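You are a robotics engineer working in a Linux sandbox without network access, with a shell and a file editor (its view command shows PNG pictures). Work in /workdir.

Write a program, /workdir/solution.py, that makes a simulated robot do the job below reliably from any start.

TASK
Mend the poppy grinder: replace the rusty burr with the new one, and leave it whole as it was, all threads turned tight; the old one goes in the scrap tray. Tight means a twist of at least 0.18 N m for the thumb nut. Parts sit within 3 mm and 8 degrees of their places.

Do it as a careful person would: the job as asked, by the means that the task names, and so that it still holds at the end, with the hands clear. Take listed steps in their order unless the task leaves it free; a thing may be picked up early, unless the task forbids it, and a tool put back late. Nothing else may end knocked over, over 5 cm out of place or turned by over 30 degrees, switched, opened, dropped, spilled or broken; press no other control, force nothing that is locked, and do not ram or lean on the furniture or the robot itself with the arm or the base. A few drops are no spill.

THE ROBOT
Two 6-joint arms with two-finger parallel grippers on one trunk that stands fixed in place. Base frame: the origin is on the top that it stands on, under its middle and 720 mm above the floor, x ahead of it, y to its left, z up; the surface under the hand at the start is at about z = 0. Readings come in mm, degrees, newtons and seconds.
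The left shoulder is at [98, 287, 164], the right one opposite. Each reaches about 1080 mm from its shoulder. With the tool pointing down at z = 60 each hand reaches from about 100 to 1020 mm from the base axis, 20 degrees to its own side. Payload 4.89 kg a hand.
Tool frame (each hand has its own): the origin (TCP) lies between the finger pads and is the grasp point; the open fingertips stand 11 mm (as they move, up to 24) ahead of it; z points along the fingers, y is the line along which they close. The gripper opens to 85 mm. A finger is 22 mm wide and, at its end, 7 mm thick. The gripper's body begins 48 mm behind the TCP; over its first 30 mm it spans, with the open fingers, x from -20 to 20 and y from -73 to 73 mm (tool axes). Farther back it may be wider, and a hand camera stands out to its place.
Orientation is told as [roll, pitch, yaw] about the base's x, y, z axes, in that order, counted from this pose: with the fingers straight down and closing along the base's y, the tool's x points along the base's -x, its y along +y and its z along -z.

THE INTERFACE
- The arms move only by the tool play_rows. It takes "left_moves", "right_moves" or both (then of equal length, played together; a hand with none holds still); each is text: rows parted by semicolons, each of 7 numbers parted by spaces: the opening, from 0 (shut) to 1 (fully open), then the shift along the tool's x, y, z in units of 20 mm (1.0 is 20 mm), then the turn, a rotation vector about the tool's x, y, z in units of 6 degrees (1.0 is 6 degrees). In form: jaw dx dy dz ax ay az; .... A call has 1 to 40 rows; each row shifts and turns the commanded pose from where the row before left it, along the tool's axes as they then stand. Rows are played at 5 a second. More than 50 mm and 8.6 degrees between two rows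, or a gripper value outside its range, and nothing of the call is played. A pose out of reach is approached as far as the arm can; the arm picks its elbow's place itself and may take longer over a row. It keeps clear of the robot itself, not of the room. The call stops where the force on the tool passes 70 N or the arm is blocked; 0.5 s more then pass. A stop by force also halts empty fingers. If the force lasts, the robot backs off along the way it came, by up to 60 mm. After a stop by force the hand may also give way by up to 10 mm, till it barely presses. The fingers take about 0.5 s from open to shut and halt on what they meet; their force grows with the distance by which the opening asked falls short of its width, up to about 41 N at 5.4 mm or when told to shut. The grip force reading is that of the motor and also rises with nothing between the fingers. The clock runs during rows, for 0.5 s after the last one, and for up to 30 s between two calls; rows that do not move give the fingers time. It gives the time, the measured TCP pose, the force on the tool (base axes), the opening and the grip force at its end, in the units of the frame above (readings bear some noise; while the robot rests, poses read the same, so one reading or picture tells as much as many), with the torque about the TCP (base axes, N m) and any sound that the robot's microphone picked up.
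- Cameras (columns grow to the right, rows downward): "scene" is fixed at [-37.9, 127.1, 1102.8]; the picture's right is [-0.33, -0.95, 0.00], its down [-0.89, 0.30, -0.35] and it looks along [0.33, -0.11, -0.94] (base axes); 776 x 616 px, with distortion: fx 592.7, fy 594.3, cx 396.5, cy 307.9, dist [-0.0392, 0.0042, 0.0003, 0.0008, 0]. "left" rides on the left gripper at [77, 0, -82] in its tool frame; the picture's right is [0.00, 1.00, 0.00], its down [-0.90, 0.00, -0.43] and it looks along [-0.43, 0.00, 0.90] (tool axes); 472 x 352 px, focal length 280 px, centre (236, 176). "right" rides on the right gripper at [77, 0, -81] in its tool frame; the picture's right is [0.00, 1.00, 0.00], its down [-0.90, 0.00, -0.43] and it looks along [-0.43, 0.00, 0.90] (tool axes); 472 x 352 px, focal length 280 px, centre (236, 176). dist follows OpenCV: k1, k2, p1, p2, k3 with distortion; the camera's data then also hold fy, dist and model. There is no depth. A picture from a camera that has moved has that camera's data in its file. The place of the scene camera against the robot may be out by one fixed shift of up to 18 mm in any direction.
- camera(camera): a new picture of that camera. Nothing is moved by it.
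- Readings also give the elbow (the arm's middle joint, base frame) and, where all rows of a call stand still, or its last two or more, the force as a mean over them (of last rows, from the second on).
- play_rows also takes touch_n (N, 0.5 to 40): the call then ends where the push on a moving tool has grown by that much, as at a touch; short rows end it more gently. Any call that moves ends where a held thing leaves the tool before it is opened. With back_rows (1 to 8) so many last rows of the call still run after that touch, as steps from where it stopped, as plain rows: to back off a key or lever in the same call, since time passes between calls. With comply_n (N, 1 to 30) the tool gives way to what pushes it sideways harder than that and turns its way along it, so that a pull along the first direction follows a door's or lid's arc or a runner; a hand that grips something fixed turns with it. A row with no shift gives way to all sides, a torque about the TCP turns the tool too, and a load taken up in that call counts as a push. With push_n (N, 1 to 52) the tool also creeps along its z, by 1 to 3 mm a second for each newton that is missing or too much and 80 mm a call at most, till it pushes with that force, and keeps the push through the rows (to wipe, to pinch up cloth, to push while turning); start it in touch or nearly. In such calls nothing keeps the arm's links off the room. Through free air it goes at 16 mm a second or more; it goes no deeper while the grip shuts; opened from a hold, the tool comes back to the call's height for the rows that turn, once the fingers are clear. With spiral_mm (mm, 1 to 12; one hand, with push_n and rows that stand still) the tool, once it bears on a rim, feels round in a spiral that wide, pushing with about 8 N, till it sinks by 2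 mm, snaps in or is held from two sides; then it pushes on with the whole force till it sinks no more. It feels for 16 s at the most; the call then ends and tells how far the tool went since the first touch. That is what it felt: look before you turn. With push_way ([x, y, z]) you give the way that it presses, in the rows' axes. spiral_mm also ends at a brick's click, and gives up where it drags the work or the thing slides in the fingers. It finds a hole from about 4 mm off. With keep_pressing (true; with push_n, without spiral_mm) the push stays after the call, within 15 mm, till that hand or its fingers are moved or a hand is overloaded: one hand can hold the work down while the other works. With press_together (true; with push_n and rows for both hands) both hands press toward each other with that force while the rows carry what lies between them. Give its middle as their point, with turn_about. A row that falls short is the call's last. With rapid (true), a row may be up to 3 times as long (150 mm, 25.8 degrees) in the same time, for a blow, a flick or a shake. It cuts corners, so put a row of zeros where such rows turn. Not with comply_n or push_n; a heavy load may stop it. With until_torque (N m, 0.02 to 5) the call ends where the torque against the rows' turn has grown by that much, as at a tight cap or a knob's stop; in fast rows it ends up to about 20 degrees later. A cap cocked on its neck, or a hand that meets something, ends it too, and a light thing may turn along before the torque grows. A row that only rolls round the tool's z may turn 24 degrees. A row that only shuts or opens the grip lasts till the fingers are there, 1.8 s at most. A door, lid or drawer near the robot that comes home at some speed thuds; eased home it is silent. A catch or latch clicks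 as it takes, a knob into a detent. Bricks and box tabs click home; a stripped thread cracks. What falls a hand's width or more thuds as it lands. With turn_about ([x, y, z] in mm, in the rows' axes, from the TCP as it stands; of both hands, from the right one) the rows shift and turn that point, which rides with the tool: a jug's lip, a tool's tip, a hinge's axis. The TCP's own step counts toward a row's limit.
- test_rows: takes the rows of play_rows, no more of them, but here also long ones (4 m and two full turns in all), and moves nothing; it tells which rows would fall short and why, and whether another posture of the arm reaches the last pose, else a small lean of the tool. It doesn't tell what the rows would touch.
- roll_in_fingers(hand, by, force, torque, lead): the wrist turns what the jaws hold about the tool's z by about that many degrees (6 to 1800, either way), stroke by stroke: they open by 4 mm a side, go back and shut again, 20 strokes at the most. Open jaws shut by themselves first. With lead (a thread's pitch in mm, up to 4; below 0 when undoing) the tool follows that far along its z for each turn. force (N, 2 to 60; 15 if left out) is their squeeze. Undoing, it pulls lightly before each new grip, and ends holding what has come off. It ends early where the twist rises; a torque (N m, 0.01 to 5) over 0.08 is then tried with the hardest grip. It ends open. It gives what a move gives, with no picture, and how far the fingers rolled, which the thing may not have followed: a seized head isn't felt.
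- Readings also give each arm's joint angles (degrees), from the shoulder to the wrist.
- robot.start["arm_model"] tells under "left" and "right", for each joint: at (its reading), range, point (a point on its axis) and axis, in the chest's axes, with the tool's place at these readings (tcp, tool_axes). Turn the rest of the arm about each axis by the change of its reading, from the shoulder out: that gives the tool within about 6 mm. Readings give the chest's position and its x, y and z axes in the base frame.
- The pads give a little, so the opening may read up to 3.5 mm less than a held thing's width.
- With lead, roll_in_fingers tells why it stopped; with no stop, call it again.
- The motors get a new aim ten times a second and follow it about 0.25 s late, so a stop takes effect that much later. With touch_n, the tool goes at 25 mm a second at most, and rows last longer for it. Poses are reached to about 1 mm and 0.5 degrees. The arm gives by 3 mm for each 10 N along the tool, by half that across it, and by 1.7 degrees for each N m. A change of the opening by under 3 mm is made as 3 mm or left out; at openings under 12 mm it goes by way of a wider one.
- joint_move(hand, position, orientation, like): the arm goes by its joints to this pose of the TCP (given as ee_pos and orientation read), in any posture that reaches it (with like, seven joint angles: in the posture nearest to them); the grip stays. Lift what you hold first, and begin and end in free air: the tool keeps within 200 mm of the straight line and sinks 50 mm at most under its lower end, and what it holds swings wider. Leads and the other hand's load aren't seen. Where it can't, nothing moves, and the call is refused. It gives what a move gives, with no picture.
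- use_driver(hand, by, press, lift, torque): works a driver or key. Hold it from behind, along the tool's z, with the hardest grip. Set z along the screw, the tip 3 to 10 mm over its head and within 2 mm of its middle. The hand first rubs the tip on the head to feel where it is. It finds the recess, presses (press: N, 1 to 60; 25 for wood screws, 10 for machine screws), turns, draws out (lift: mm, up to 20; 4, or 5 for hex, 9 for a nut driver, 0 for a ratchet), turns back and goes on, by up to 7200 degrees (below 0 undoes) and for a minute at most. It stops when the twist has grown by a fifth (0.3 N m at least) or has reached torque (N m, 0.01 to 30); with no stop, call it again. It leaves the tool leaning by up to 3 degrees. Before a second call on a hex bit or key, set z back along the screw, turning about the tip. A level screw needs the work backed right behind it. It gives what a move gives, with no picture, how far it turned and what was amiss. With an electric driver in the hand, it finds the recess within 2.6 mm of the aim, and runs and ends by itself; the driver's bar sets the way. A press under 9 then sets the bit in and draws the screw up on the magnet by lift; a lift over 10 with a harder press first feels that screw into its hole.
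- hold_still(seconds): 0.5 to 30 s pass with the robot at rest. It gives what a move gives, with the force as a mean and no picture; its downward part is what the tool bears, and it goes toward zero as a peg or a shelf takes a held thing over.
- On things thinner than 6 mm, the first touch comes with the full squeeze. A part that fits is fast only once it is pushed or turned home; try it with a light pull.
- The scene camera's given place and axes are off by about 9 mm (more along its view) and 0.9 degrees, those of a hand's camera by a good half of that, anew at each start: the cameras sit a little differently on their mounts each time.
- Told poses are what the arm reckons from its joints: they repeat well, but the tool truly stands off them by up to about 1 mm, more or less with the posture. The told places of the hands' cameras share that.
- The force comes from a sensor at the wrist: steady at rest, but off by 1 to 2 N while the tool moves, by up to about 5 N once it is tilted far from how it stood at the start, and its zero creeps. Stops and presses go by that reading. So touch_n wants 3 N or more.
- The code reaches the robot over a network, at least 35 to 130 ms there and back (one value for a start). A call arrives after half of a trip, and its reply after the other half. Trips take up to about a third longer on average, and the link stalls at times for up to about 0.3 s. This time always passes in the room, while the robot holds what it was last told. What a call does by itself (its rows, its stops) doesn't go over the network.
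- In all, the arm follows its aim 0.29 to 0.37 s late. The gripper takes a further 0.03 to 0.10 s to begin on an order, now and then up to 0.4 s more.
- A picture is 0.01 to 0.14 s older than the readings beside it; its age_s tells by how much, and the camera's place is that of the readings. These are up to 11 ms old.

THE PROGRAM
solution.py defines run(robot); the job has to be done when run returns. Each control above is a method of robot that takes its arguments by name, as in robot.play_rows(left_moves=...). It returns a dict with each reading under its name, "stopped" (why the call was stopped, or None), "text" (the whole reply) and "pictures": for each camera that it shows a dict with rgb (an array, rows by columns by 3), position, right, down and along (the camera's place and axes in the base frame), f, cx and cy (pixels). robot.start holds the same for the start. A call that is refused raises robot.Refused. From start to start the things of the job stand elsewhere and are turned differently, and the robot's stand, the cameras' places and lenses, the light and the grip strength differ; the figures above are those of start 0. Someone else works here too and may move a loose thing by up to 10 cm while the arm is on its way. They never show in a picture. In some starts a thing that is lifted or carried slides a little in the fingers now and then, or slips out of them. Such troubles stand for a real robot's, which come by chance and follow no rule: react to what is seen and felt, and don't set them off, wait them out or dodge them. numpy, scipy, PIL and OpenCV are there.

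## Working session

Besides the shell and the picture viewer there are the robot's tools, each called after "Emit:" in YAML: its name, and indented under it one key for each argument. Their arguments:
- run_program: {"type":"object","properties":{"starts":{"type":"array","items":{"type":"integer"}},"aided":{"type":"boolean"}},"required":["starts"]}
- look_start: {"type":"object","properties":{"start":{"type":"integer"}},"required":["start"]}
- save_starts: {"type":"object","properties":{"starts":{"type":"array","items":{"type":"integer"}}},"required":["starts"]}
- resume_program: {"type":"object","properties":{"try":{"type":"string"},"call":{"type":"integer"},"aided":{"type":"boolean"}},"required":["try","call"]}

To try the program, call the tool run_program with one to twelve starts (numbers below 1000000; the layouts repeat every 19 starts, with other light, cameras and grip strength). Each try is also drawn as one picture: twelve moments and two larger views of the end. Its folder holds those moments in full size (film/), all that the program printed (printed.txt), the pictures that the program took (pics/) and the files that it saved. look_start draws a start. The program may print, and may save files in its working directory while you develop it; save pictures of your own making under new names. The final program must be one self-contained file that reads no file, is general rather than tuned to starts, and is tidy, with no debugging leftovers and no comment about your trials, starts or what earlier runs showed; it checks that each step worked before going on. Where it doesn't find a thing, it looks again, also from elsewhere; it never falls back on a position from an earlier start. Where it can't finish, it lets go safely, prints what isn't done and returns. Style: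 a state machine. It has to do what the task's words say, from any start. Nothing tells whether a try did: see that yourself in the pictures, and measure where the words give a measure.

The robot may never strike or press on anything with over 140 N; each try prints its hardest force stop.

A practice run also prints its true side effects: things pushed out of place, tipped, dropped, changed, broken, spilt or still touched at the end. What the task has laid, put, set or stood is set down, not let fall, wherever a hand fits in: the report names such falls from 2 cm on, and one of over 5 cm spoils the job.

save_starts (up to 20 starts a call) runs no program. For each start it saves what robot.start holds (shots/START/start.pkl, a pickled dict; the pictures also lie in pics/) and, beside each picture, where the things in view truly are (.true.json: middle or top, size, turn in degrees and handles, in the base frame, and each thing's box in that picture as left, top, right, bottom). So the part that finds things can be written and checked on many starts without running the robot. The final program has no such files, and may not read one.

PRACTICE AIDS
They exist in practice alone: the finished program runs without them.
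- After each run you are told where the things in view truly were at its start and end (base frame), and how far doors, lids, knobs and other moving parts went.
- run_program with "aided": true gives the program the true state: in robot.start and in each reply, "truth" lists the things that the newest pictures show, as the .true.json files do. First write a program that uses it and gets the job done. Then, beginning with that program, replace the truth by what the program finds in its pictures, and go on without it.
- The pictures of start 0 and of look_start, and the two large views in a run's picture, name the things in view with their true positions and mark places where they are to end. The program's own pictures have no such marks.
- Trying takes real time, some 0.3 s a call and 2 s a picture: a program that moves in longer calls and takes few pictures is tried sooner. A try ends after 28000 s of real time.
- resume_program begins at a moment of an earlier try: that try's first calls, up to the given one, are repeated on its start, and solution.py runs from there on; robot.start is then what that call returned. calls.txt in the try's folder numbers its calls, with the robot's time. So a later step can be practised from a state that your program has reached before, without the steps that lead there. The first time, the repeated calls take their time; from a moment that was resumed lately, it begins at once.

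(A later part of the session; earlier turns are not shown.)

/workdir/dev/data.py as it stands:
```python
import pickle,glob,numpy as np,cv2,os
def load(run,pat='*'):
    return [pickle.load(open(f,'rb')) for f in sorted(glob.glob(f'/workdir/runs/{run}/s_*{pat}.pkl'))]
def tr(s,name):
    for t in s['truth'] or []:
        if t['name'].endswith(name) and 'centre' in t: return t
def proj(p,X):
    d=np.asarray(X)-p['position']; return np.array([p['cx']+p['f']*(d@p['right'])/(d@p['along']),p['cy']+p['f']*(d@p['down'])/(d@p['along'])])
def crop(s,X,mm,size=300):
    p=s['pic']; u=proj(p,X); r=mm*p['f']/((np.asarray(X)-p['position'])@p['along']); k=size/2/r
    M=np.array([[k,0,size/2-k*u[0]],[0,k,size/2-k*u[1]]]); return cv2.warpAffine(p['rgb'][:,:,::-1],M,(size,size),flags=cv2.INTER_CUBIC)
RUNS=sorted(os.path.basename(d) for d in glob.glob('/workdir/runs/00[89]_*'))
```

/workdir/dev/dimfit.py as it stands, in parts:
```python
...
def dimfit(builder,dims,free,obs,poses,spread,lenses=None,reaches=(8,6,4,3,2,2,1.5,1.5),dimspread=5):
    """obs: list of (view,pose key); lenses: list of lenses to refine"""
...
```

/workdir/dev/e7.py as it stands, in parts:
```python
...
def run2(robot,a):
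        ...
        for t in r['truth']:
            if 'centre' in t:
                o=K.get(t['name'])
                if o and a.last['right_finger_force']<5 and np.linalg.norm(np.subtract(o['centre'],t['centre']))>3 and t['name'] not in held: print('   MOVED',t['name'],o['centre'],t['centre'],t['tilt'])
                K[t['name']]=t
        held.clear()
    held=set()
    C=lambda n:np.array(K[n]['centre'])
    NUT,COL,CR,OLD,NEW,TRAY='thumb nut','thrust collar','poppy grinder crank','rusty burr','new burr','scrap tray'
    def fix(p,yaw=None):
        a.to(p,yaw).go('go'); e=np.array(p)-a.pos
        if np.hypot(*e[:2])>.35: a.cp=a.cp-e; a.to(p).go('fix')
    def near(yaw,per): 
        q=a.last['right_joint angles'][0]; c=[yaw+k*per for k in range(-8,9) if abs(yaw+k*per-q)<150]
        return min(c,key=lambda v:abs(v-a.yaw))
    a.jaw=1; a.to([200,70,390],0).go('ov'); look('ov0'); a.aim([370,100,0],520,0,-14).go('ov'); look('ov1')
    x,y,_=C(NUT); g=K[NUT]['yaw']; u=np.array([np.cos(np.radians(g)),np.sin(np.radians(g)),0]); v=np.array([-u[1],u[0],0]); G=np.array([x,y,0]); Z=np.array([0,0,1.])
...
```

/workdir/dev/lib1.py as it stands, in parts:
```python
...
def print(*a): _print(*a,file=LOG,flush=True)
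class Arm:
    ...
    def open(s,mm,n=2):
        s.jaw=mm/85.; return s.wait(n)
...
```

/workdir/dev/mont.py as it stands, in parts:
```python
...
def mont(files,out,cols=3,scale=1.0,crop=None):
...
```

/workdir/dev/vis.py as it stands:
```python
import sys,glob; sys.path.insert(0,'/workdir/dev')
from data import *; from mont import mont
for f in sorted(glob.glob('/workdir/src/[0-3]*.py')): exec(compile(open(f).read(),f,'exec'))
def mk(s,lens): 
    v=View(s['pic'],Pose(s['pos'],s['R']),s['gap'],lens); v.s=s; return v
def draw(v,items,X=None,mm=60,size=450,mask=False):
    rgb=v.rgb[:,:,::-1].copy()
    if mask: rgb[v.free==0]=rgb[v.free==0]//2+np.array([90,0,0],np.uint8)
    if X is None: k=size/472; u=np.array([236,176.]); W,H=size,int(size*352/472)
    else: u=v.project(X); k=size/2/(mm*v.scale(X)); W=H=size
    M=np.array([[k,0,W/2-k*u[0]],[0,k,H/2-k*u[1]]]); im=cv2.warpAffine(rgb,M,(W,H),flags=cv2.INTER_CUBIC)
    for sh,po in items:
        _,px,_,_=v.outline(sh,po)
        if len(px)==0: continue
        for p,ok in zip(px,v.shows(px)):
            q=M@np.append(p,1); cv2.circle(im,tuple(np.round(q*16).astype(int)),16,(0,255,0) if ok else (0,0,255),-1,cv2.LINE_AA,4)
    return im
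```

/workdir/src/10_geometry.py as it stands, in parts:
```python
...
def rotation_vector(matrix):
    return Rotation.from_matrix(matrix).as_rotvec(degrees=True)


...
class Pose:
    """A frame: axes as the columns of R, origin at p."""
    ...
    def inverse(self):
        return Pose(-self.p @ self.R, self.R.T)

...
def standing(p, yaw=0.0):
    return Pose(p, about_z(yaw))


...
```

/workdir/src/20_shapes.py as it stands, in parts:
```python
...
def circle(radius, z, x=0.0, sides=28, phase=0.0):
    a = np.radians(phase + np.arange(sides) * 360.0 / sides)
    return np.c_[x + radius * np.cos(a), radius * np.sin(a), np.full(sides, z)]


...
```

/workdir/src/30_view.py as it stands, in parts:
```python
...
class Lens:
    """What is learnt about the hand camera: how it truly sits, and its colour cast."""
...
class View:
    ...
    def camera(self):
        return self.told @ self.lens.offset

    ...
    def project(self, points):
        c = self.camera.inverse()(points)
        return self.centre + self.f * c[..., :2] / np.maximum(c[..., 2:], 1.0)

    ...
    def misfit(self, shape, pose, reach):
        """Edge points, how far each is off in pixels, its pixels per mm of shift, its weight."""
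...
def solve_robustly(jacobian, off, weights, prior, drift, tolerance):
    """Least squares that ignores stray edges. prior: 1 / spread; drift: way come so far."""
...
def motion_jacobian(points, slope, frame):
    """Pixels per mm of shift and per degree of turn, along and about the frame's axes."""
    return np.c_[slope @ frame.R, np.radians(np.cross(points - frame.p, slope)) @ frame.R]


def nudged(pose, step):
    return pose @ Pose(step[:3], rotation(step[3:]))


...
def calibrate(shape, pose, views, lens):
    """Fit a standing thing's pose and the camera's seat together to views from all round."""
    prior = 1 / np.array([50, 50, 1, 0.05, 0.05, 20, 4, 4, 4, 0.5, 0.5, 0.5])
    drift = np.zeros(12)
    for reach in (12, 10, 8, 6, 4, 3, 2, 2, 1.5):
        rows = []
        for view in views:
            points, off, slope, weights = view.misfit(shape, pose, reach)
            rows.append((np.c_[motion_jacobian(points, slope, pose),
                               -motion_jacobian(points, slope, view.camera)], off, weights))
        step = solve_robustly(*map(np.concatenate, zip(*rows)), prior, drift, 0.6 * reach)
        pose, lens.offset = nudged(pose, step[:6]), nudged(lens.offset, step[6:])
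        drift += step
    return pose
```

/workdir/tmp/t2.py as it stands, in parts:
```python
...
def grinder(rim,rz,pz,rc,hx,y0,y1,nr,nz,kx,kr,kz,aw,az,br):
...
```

View /workdir/tmp/m.png

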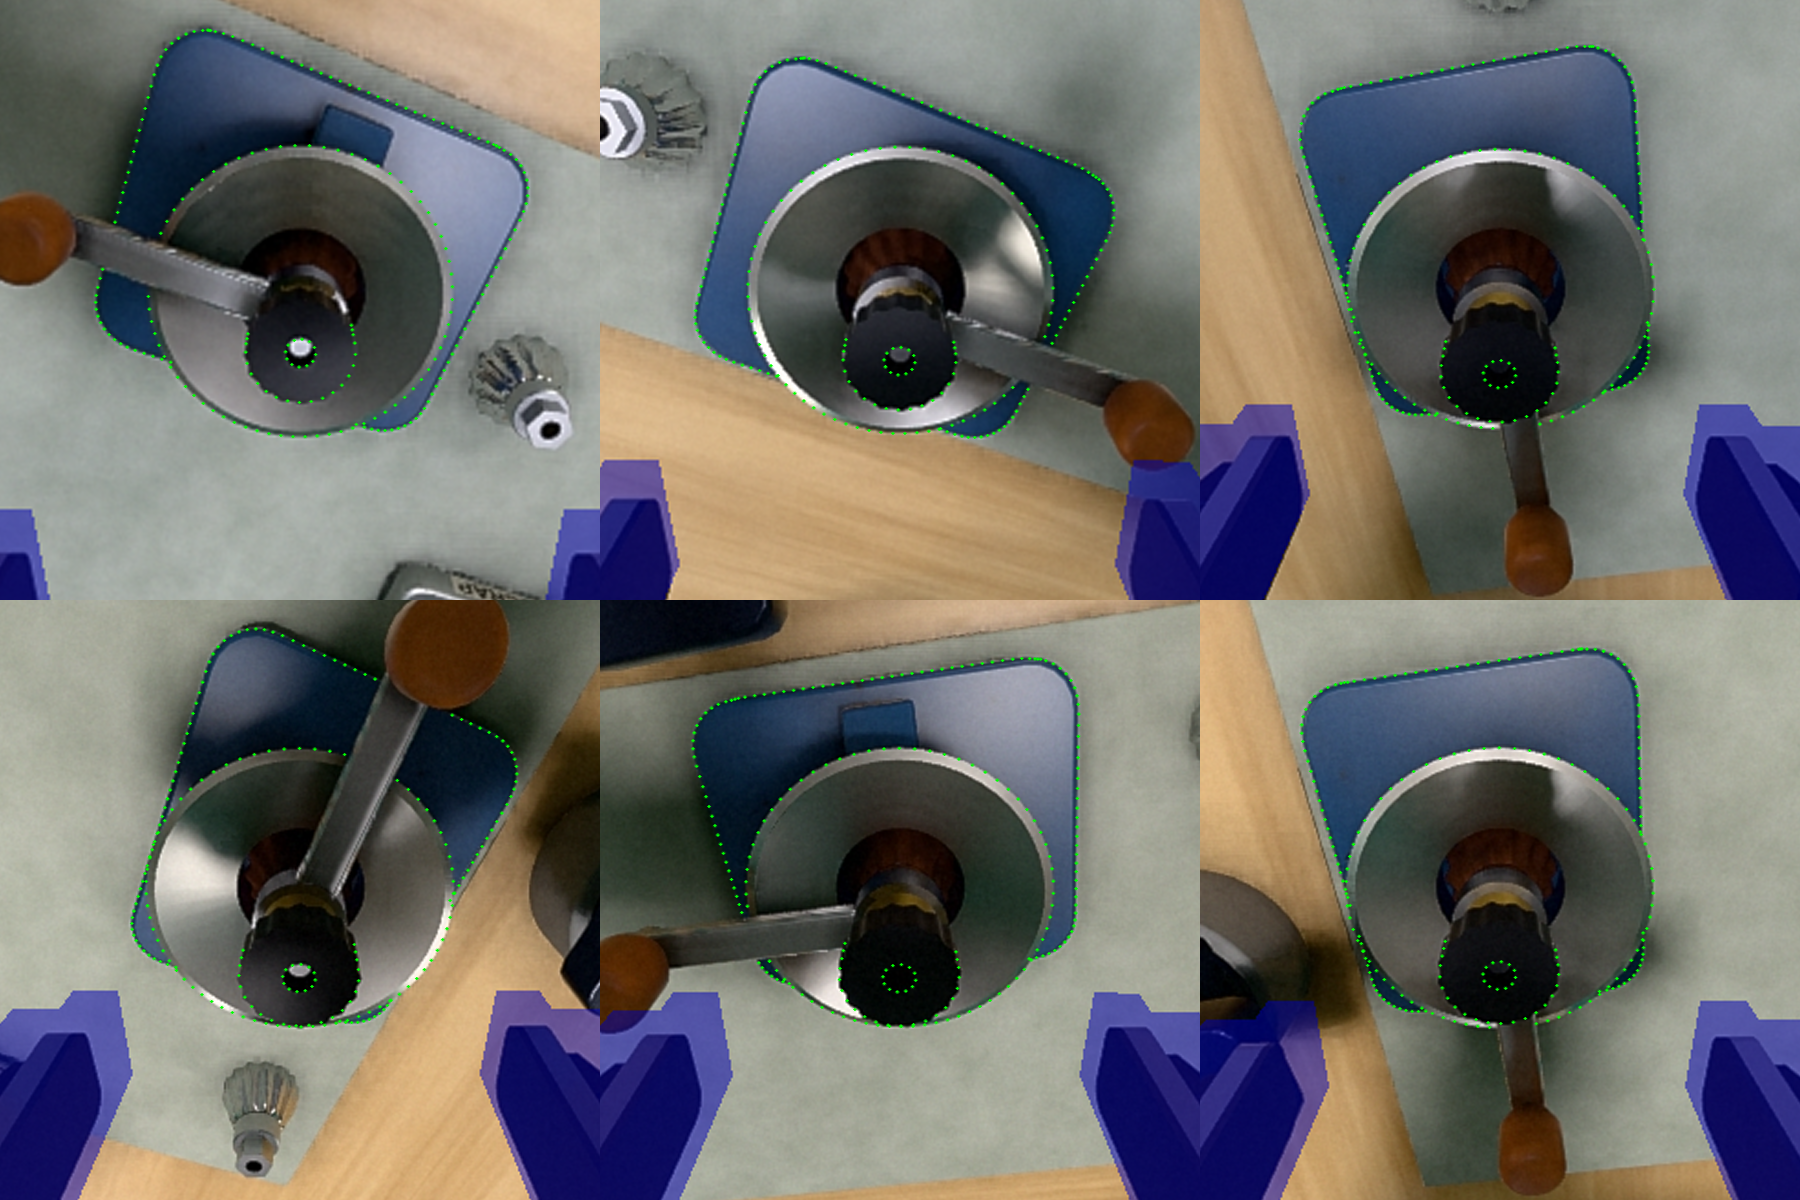

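```bash
cd /workdir && cat > tmp/t3.py <<'EOF'
exec(open('/workdir/dev/dimfit.py').read())
exec(open('/workdir/tmp/t2.py').read().split('dims=dict')[0].split('\n',1)[1])
dims=dict(rim=52.3,rz=74.1,pz=25.6,rc=19.65,hx=74.7,y0=-69.5,y1=59.5,nr=16,nz=118,kx=84,kr=12,kz=113,aw=7,az=88,br=4.5)
G=grinder(**dims)
def calibrate2(shape, pose, views, lens, fs):
    prior = 1 / np.array([50, 50, .01, 0.05, 0.05, 20, 6, 6, 8, 0.6, 0.6, 0.6, fs])
    drift = np.zeros(13)
    for reach in (12, 10, 8, 6, 4, 3, 2, 2, 1.5,1.5):
        rows = []
        for view in views:
            points, off, slope, weights = view.misfit(shape, pose, reach)
            jf=-np.sum(slope*view.camera.R[:,2],1)*view.camera.inverse()(points)[:,2]
            rows.append((np.c_[motion_jacobian(points, slope, pose),-motion_jacobian(points, slope, view.camera),jf], off, weights))
        J,off,w=map(np.concatenate, zip(*rows))
        step = solve_robustly(J,off,w, prior, drift, 0.6 * reach)
        pose, lens.offset = nudged(pose, step[:6]), nudged(lens.offset, step[6:12])
        for v in views: v.f*=1+step[12]
        drift += step
    e=off-J@step
    return pose,drift[12],np.sqrt(np.sum(w*np.minimum(e**2,1))/w.sum())
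ims=[]
for r in RUNS:
  for fs in (1e-5,.05):
    lens=Lens(); ss=load(r)[:7]; t=tr(ss[0],'nut')
    vs=[mk(s,lens) for s in ss]
    po,df,rms=calibrate2(G,standing([*t['centre'][:2],0],t['yaw']),vs,lens,fs)
    print(r if fs<.01 else ' '*len(r),(po.p[:2]-t['centre'][:2]).round(2),round(po.yaw-t['yaw'],1),lens.offset.p.round(1),rotation_vector(lens.offset.R).round(2),'df %.4f rms %.3f'%(df,rms))
  v=mk(ss[3],lens); v.f*=1+df; im=v.rgb[200:,:,::-1].copy(); 
  im=cv2.resize(im,None,fx=2,fy=2,interpolation=cv2.INTER_CUBIC)
  for sd in (-1,1):
    for x in (-11,11):
      for y in (0,7):
        q=(v.project(v.tool([x,sd*(ss[3]['gap']/2+y),11]))-[0,200])*2+.5; cv2.circle(im,tuple(np.round(q).astype(int)),2,(0,255,0),-1)
  ims.append(im)
mont(ims[:8],'tmp/m.png',2,1)
EOF
time python3 tmp/t3.py
```

```text
008_start0 [-0.43  0.32] 0.0 [ -4.6   2.3 -11.5] [-0.37 -0.32  0.3 ] df -0.0000 rms 0.304
           [-0.44  0.32] 0.1 [ -4.6   2.2 -11.1] [-0.38 -0.3   0.26] df -0.0006 rms 0.304
008_start1 [-0.13  1.2 ] -0.2 [-3.6  4.2 -3.6] [-0.27 -0.43  0.55] df 0.0000 rms 0.396
           [-0.13  1.2 ] -0.2 [-3.6  4.2 -3.7] [-0.27 -0.43  0.55] df 0.0014 rms 0.397
008_start14 [-0.06  0.07] -0.5 [ 2.  -3.5 10.4] [-0.52  0.19  1.18] df -0.0000 rms 0.352
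            [-0.06  0.07] -0.5 [ 1.9 -3.6 10.6] [-0.53  0.21  1.17] df -0.0008 rms 0.352
008_start5 [ 0.11 -0.15] -0.3 [ 0.9  3.5 -1.8] [ 0.07 -0.37  0.56] df 0.0000 rms 0.350
           [ 0.11 -0.15] -0.3 [ 0.9  3.5 -2. ] [ 0.08 -0.37  0.56] df 0.0009 rms 0.350
009_start10 [-0.01  0.13] 0.0 [-4.7  3.2 -4.6] [ 0.02 -0.03 -0.33] df 0.0000 rms 0.370
            [-0.01  0.12] 0.1 [-4.8  3.2 -5.2] [ 0.02 -0.   -0.36] df 0.0037 rms 0.370
009_start11 [-0.03 -0.27] 0.2 [-1.9  0.3 12. ] [-0.34 -0.23  0.21] df 0.0000 rms 0.447
            [-0.03 -0.27] 0.2 [-1.9  0.3 11.9] [-0.34 -0.23  0.21] df 0.0005 rms 0.447
009_start12 [-0.36  0.58] -0.4 [ 5.8 -1.8 -3.7] [-0.19 -0.27  0.03] df -0.0000 rms 0.350
            [-0.36  0.59] -0.3 [ 5.6 -2.  -2.8] [-0.23 -0.19 -0.06] df -0.0044 rms 0.348
009_start13 [-0.62  0.98] -0.1 [-1.1 -1.7  8.6] [-0.54 -0.27 -0.36] df 0.0000 rms 0.366
            [-0.62  0.98] -0.1 [-1.2 -1.6  8.1] [-0.51 -0.27 -0.35] df 0.0028 rms 0.365
009_start15 [-0.45  0.48] 0.5 [-0.8 -2.8  0.8] [ 0.03  0.06 -0.2 ] df -0.0000 rms 0.332
            [-0.45  0.48] 0.5 [-0.8 -2.8  1. ] [ 0.02  0.07 -0.21] df -0.0009 rms 0.332
009_start2 [0.7  0.15] -0.4 [-1.7  1.9 -4.9] [-0.72  0.49  0.76] df 0.0000 rms 0.355
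           [0.7  0.15] -0.4 [-1.7  1.9 -5.1] [-0.71  0.48  0.77] df 0.0008 rms 0.353
009_start3 [ 0.67 -0.05] -0.7 [ 0.7  3.1 -5.9] [ 0.22 -0.1   0.1 ] df -0.0000 rms 0.360
           [ 0.67 -0.05] -0.6 [ 0.6  3.  -5.3] [ 0.2  -0.06  0.04] df -0.0023 rms 0.355
009_start4 [0.18 0.12] -0.5 [-1.9  0.3 -6.5] [ 0.08  0.27 -0.03] df 0.0000 rms 0.372
           [0.19 0.12] -0.5 [-1.9  0.3 -6.7] [ 0.09  0.27 -0.03] df 0.0011 rms 0.372
009_start6 [-0.25  0.06] -0.7 [ 3.3  0.1 -0.2] [0.34 0.13 0.59] df 0.0000 rms 0.344
           [-0.24  0.06] -0.7 [ 3.3  0.2 -0.4] [0.36 0.14 0.58] df 0.0013 rms 0.343
009_start7 [-0.2   0.97] 0.2 [-3.   0.4 -4.3] [-0.31 -0.27  0.43] df 0.0000 rms 0.443
           [-0.2   0.96] 0.2 [-3.   0.5 -4.9] [-0.28 -0.27  0.43] df 0.0031 rms 0.443
009_start8 [0.53 0.36] -0.5 [ 1.1 -0.4 -4.1] [ 0.06 -0.32  0.21] df -0.0000 rms 0.368
           [0.53 0.36] -0.5 [ 1.1 -0.4 -4. ] [ 0.05 -0.31  0.2 ] df -0.0005 rms 0.369
009_start9 [-0.19  0.12] 0.3 [-1.9  2.4 10.2] [-0.07 -0.16 -0.3 ] df 0.0000 rms 0.353
           [-0.2   0.12] 0.3 [-1.8  2.4 10.1] [-0.06 -0.17 -0.27] df 0.0010 rms 0.351
real	0m6.092s
user	0m5.423s
sys	0m0.288s
```

View /workdir/tmp/m.png

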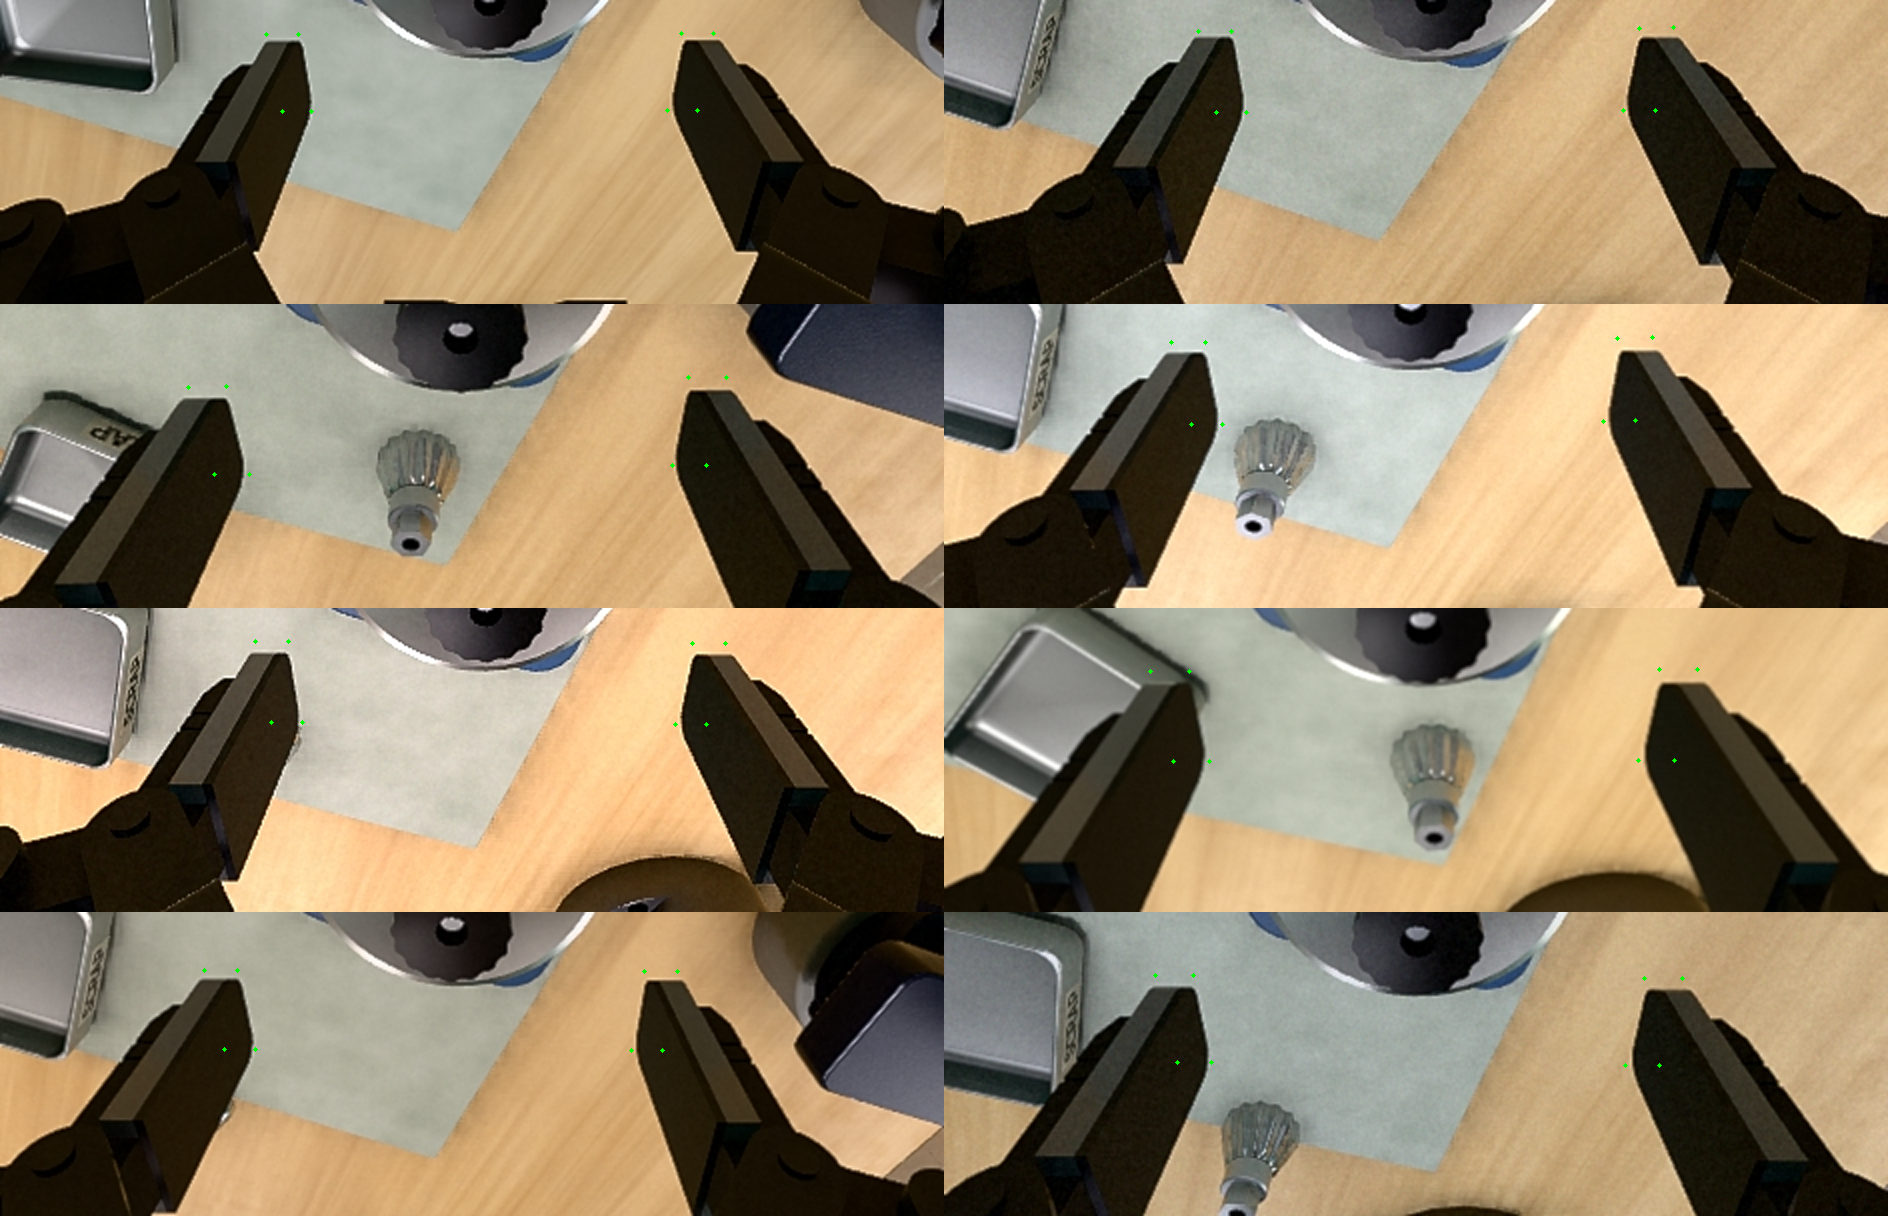

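```bash
cd /workdir && cat > dev/cal.py <<'EOF'
exec(open('/workdir/dev/dimfit.py').read())
exec(open('/workdir/tmp/t2.py').read().split('dims=dict')[0].split('\n',1)[1])
G=grinder(rim=52.3,rz=74.1,pz=25.6,rc=19.65,hx=74.7,y0=-69.5,y1=59.5,nr=16,nz=118,kx=84,kr=12,kz=113,aw=7,az=88,br=4.5)
C={}
for r in RUNS:
    lens=Lens(); ss=load(r)[:7]; t=tr(ss[0],'nut'); vs=[mk(s,lens) for s in ss]
    po=calibrate(G,standing([*t['centre'][:2],0],t['yaw']),vs,lens)
    C[r]=(lens.offset.p,lens.offset.R,po.p,po.yaw)
pickle.dump(C,open('/workdir/tmp/cal.pkl','wb'))
EOF
sed -i 's/prior = 1 \/ np.array(\[50, 50, 1, 0.05, 0.05, 20, 4, 4, 4, 0.5, 0.5, 0.5\])/prior = 1 \/ np.array([50, 50, 0.05, 0.05, 0.05, 20, 5, 5, 8, 0.5, 0.5, 0.5])/' src/30_view.py
python3 dev/cal.py
cat >> dev/vis.py <<'EOF'
def lens_of(r):
    c=pickle.load(open('/workdir/tmp/cal.pkl','rb'))[r]; l=Lens(); l.offset=Pose(c[0],c[1]); return l
def post_of(r):
    c=pickle.load(open('/workdir/tmp/cal.pkl','rb'))[r]; return standing(c[2],c[3])
EOF
cat > tmp/t4.py <<'EOF'
exec(open('/workdir/dev/vis.py').read())
ims=[]
for pat,name,mm in (('put_nut','nut',28),('see_nut','nut',28),('put_collar','collar',24),('see_collar','collar',24)):
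    for r in ['008_start0','009_start2','009_start3','009_start8','009_start10','009_start13']:
        ss=load(r,pat)
        if not ss: ims.append(np.zeros((300,300,3),np.uint8)); continue
        v=mk(ss[0],lens_of(r)); t=tr(ss[0],name); ims.append(draw(v,[],np.array(t['centre']),mm,300))
print(t)
mont(ims,'tmp/m.png',6,1)
ims=[]
for pat,name,mm in (('put_crank','crank',75),('see_crank','crank',75),('tray','tray',85)):
    for r in ['008_start0','009_start2','009_start3','009_start8']:
        ss=load(r,pat)
        v=mk(ss[0],lens_of(r)); t=tr(ss[0],name); ims.append(draw(v,[],np.array(t['centre']),mm,450))
    print(t)
mont(ims,'tmp/m1.png',4,1)
EOF
python3 tmp/t4.py
```

```text
{'name': 'thrust collar', 'centre': [468.0, 71.0, 19.0], 'size': [24.0, 24.0, 13.0], 'yaw': -117.0, 'tilt': 0, 'foot_top_z': [12.0, 25.0]}
{'name': 'poppy grinder crank', 'centre': [356.0, -22.0, 31.0], 'size': [110.0, 31.0, 38.0], 'yaw': -90.0, 'tilt': 0, 'foot_top_z': [12.0, 50.0]}
{'name': 'poppy grinder crank', 'centre': [356.0, -22.0, 31.0], 'size': [110.0, 31.0, 38.0], 'yaw': -90.0, 'tilt': 0, 'foot_top_z': [12.0, 50.0]}
{'name': 'scrap tray', 'centre': [419.0, 205.0, 23.0], 'size': [100.0, 85.0, 22.0], 'yaw': -90.0, 'tilt': 0, 'foot_top_z': [12.0, 34.0]}
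```

View /workdir/tmp/m.png

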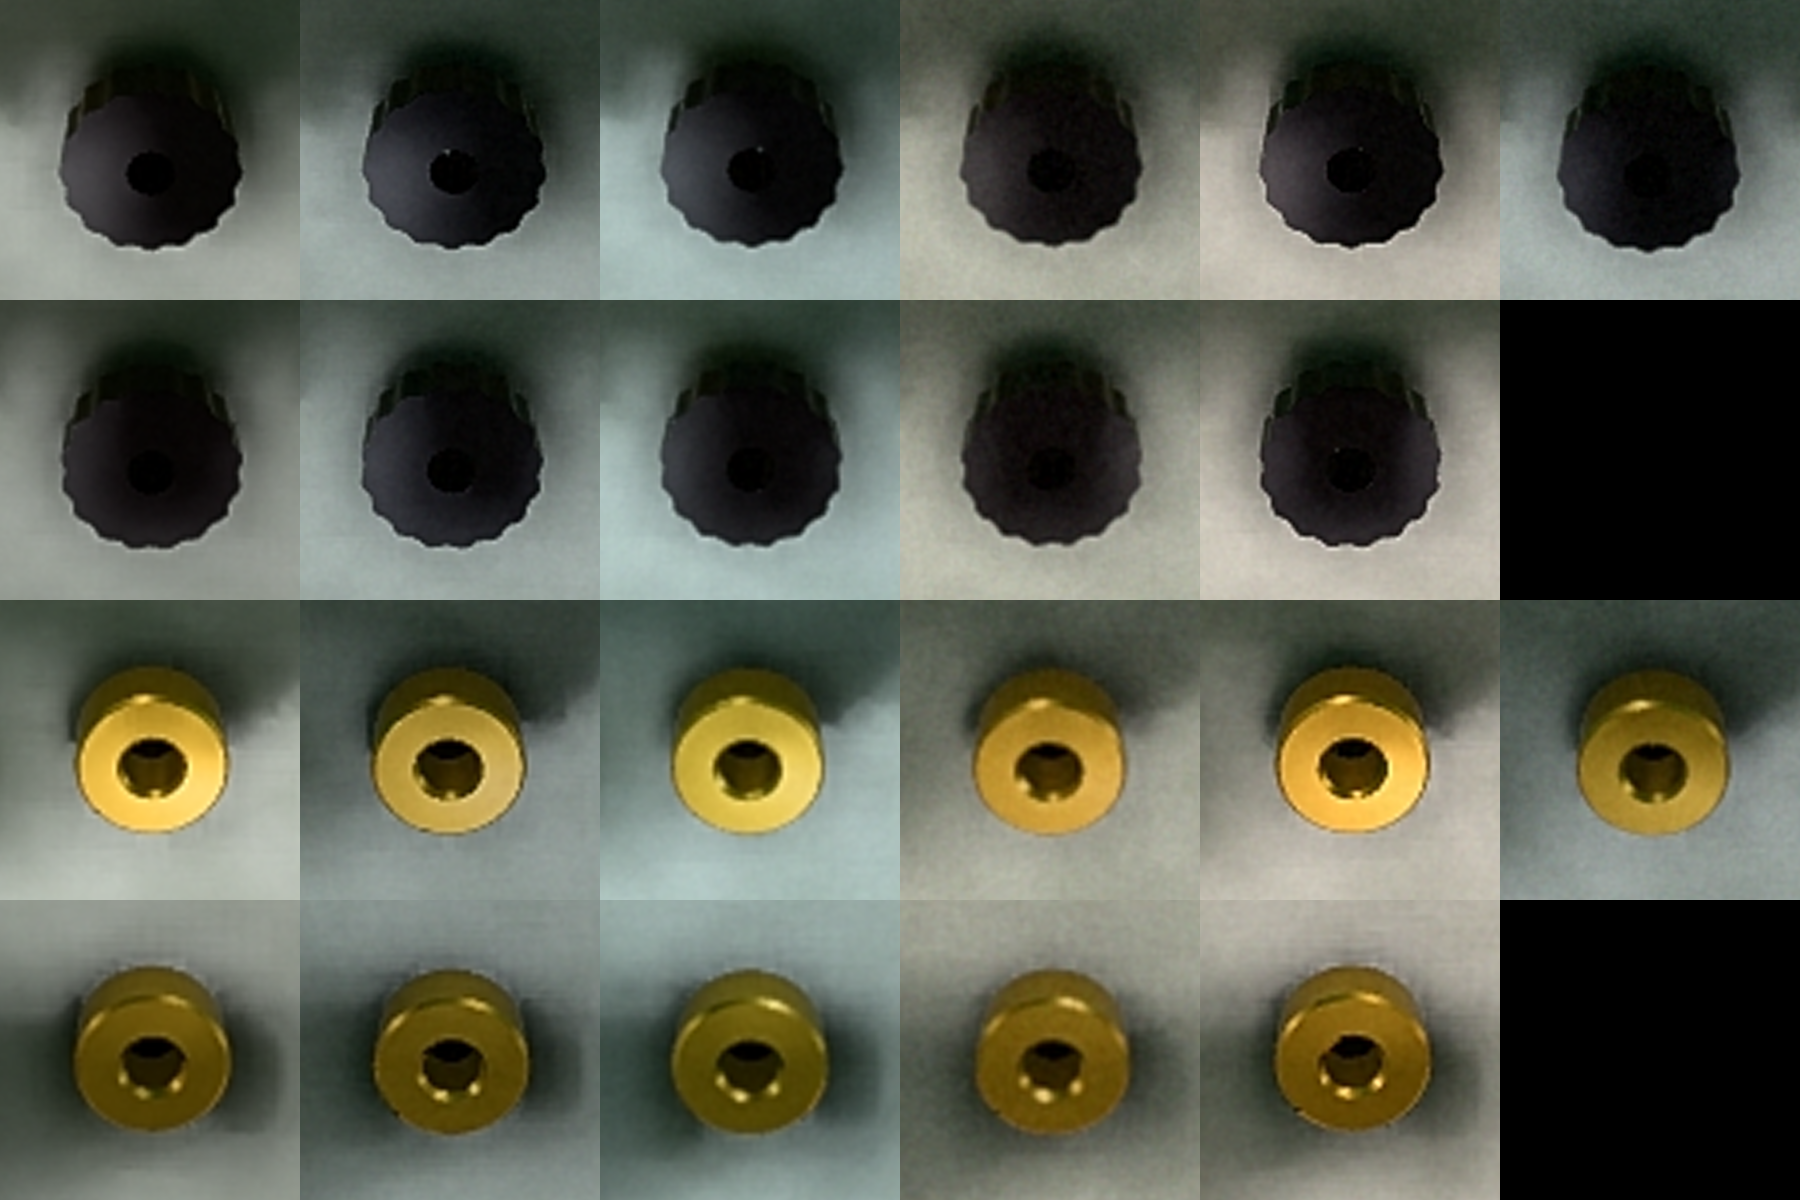

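View /workdir/tmp/m1.png

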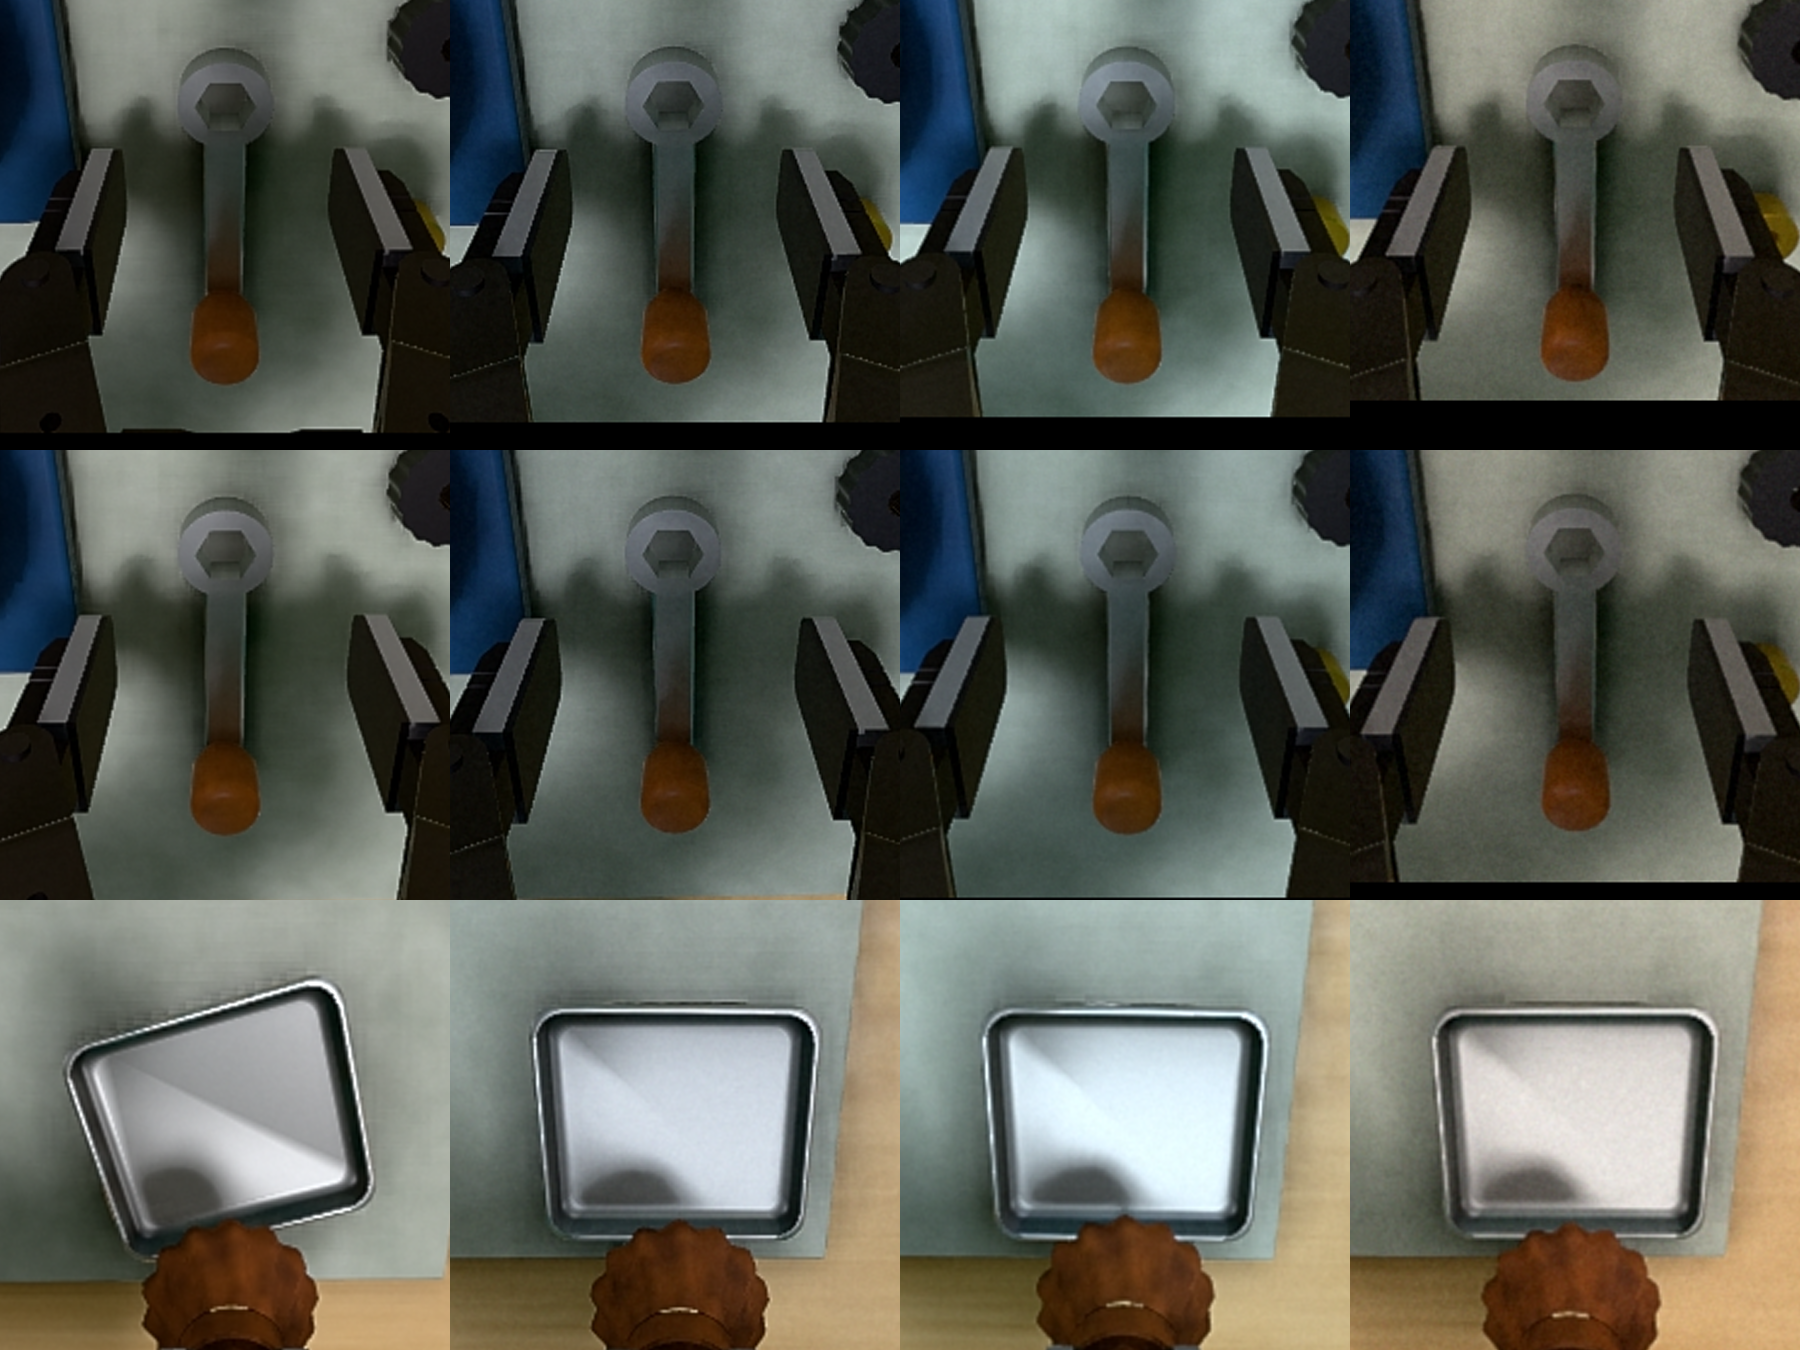

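```bash
cd /workdir && ls runs/009_start4 runs/009_start2 | head -120 | tr '\n' ' '; cat > tmp/t5.py <<'EOF'
exec(open('/workdir/dev/vis.py').read())
ims=[]
for r in ['008_start0','009_start2','009_start4','009_start8','009_start10']:
    ss=[s for s in load(r) if s['name'][3:] in('ov0','new','new_t')][:6]
    for s in ss:
        v=mk(s,lens_of(r)); t=tr(s,'new burr'); ims.append(draw(v,[],np.array(t['centre']),38,300))
    ims+=[np.zeros((300,300,3),np.uint8)]*(6-len(ss))
mont(ims,'tmp/m.png',6,1)
ims=[]
for r in ['009_start2','009_start8']:
    ss=[s for s in load(r) if 'hold' in s['name'] or 'seated' in s['name'] or 'stack' in s['name']]
    print([s['name'] for s in ss])
for s in ss:
    im=s['pic']['rgb'][:,86:386,::-1].copy(); cv2.putText(im,s['name'],(4,16),0,.5,(0,0,255),1); ims.append(im)
mont(ims,'tmp/m1.png',6,1)
EOF
python3 tmp/t5.py
```

```text
runs/009_start2: calls.txt film film.png log.txt pics printed.txt s_00_ov0.pkl s_01_ov1.pkl s_02_cal.pkl s_03_cal.pkl s_04_cal.pkl s_05_cal.pkl s_06_cal.pkl s_07_hold_nut.pkl s_08_hold_nut.pkl s_09_put_nut.pkl s_10_stack_collar.pkl s_11_hold_collar.pkl s_12_hold_collar.pkl s_13_put_collar.pkl s_14_stack_crank.pkl s_15_hold_crank.pkl s_16_hold_crank.pkl s_17_put_crank.pkl s_18_stack_old.pkl s_19_hold_burr.pkl s_20_tray.pkl s_21_tray.pkl s_22_hold_burr.pkl s_23_put_burr.pkl s_24_new.pkl s_25_new.pkl s_26_new.pkl s_27_new.pkl s_28_hold_neck.pkl s_29_hold_burr.pkl s_30_hold_burr.pkl s_31_seated.pkl s_32_stack_new.pkl s_33_see_crank.pkl s_34_hold_crank.pkl s_35_hold_crank.pkl s_36_seated.pkl s_37_stack_crank.pkl s_38_see_collar.pkl s_39_hold_collar.pkl s_40_hold_collar.pkl s_41_seated.pkl s_42_stack_collar.pkl s_43_see_nut.pkl s_44_hold_nut.pkl s_45_hold_nut.pkl s_46_seated.pkl s_47_nut.pkl s_48_nut.pkl s_49_end.pkl solution.py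  runs/009_start4: calls.txt film film.png log.txt pics printed.txt s_00_ov0.pkl s_01_ov1.pkl s_02_cal.pkl s_03_cal.pkl s_04_cal.pkl s_05_cal.pkl s_06_cal.pkl s_07_hold_nut.pkl s_08_hold_nut.pkl s_09_put_nut.pkl s_10_stack_collar.pkl s_11_hold_collar.pkl s_12_hold_collar.pkl s_13_put_collar.pkl s_14_stack_crank.pkl s_15_hold_crank.pkl s_16_hold_crank.pkl s_17_put_crank.pkl s_18_stack_old.pkl s_19_hold_burr.pkl s_20_tray.pkl s_21_tray.pkl s_22_hold_burr.pkl s_23_put_burr.pkl s_24_new.pkl s_25_new.pkl s_26_new.pkl s_27_new_t.pkl s_28_hold_neck.pkl s_29_lost.pkl s_30_lost.pkl s_31_lost.pkl solution.py ['07_hold_nut', '08_hold_nut', '10_stack_collar', '11_hold_collar', '12_hold_collar', '14_stack_crank', '15_hold_crank', '16_hold_crank', '18_stack_old', '19_hold_burr', '22_hold_burr', '28_hold_neck', '29_hold_burr', '30_hold_burr', '31_seated', '32_stack_new', '34_hold_crank', '35_hold_crank', '36_seated', '37_stack_crank', '39_hold_collar', '40_hold_collar', '41_seated', '42_stack_collar', '44_hold_nut', '45_hold_nut', '46_seated']
['07_hold_nut', '08_hold_nut', '10_stack_collar', '11_hold_collar', '12_hold_collar', '14_stack_crank', '15_hold_crank', '16_hold_crank', '18_stack_old', '19_hold_burr', '22_hold_burr', '28_hold_neck', '29_hold_burr', '30_hold_burr', '31_seated', '32_stack_new', '34_hold_crank', '35_hold_crank', '36_seated', '37_stack_crank', '39_hold_collar', '40_hold_collar', '41_seated', '42_stack_collar', '44_hold_nut', '45_hold_nut', '46_seated']
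```

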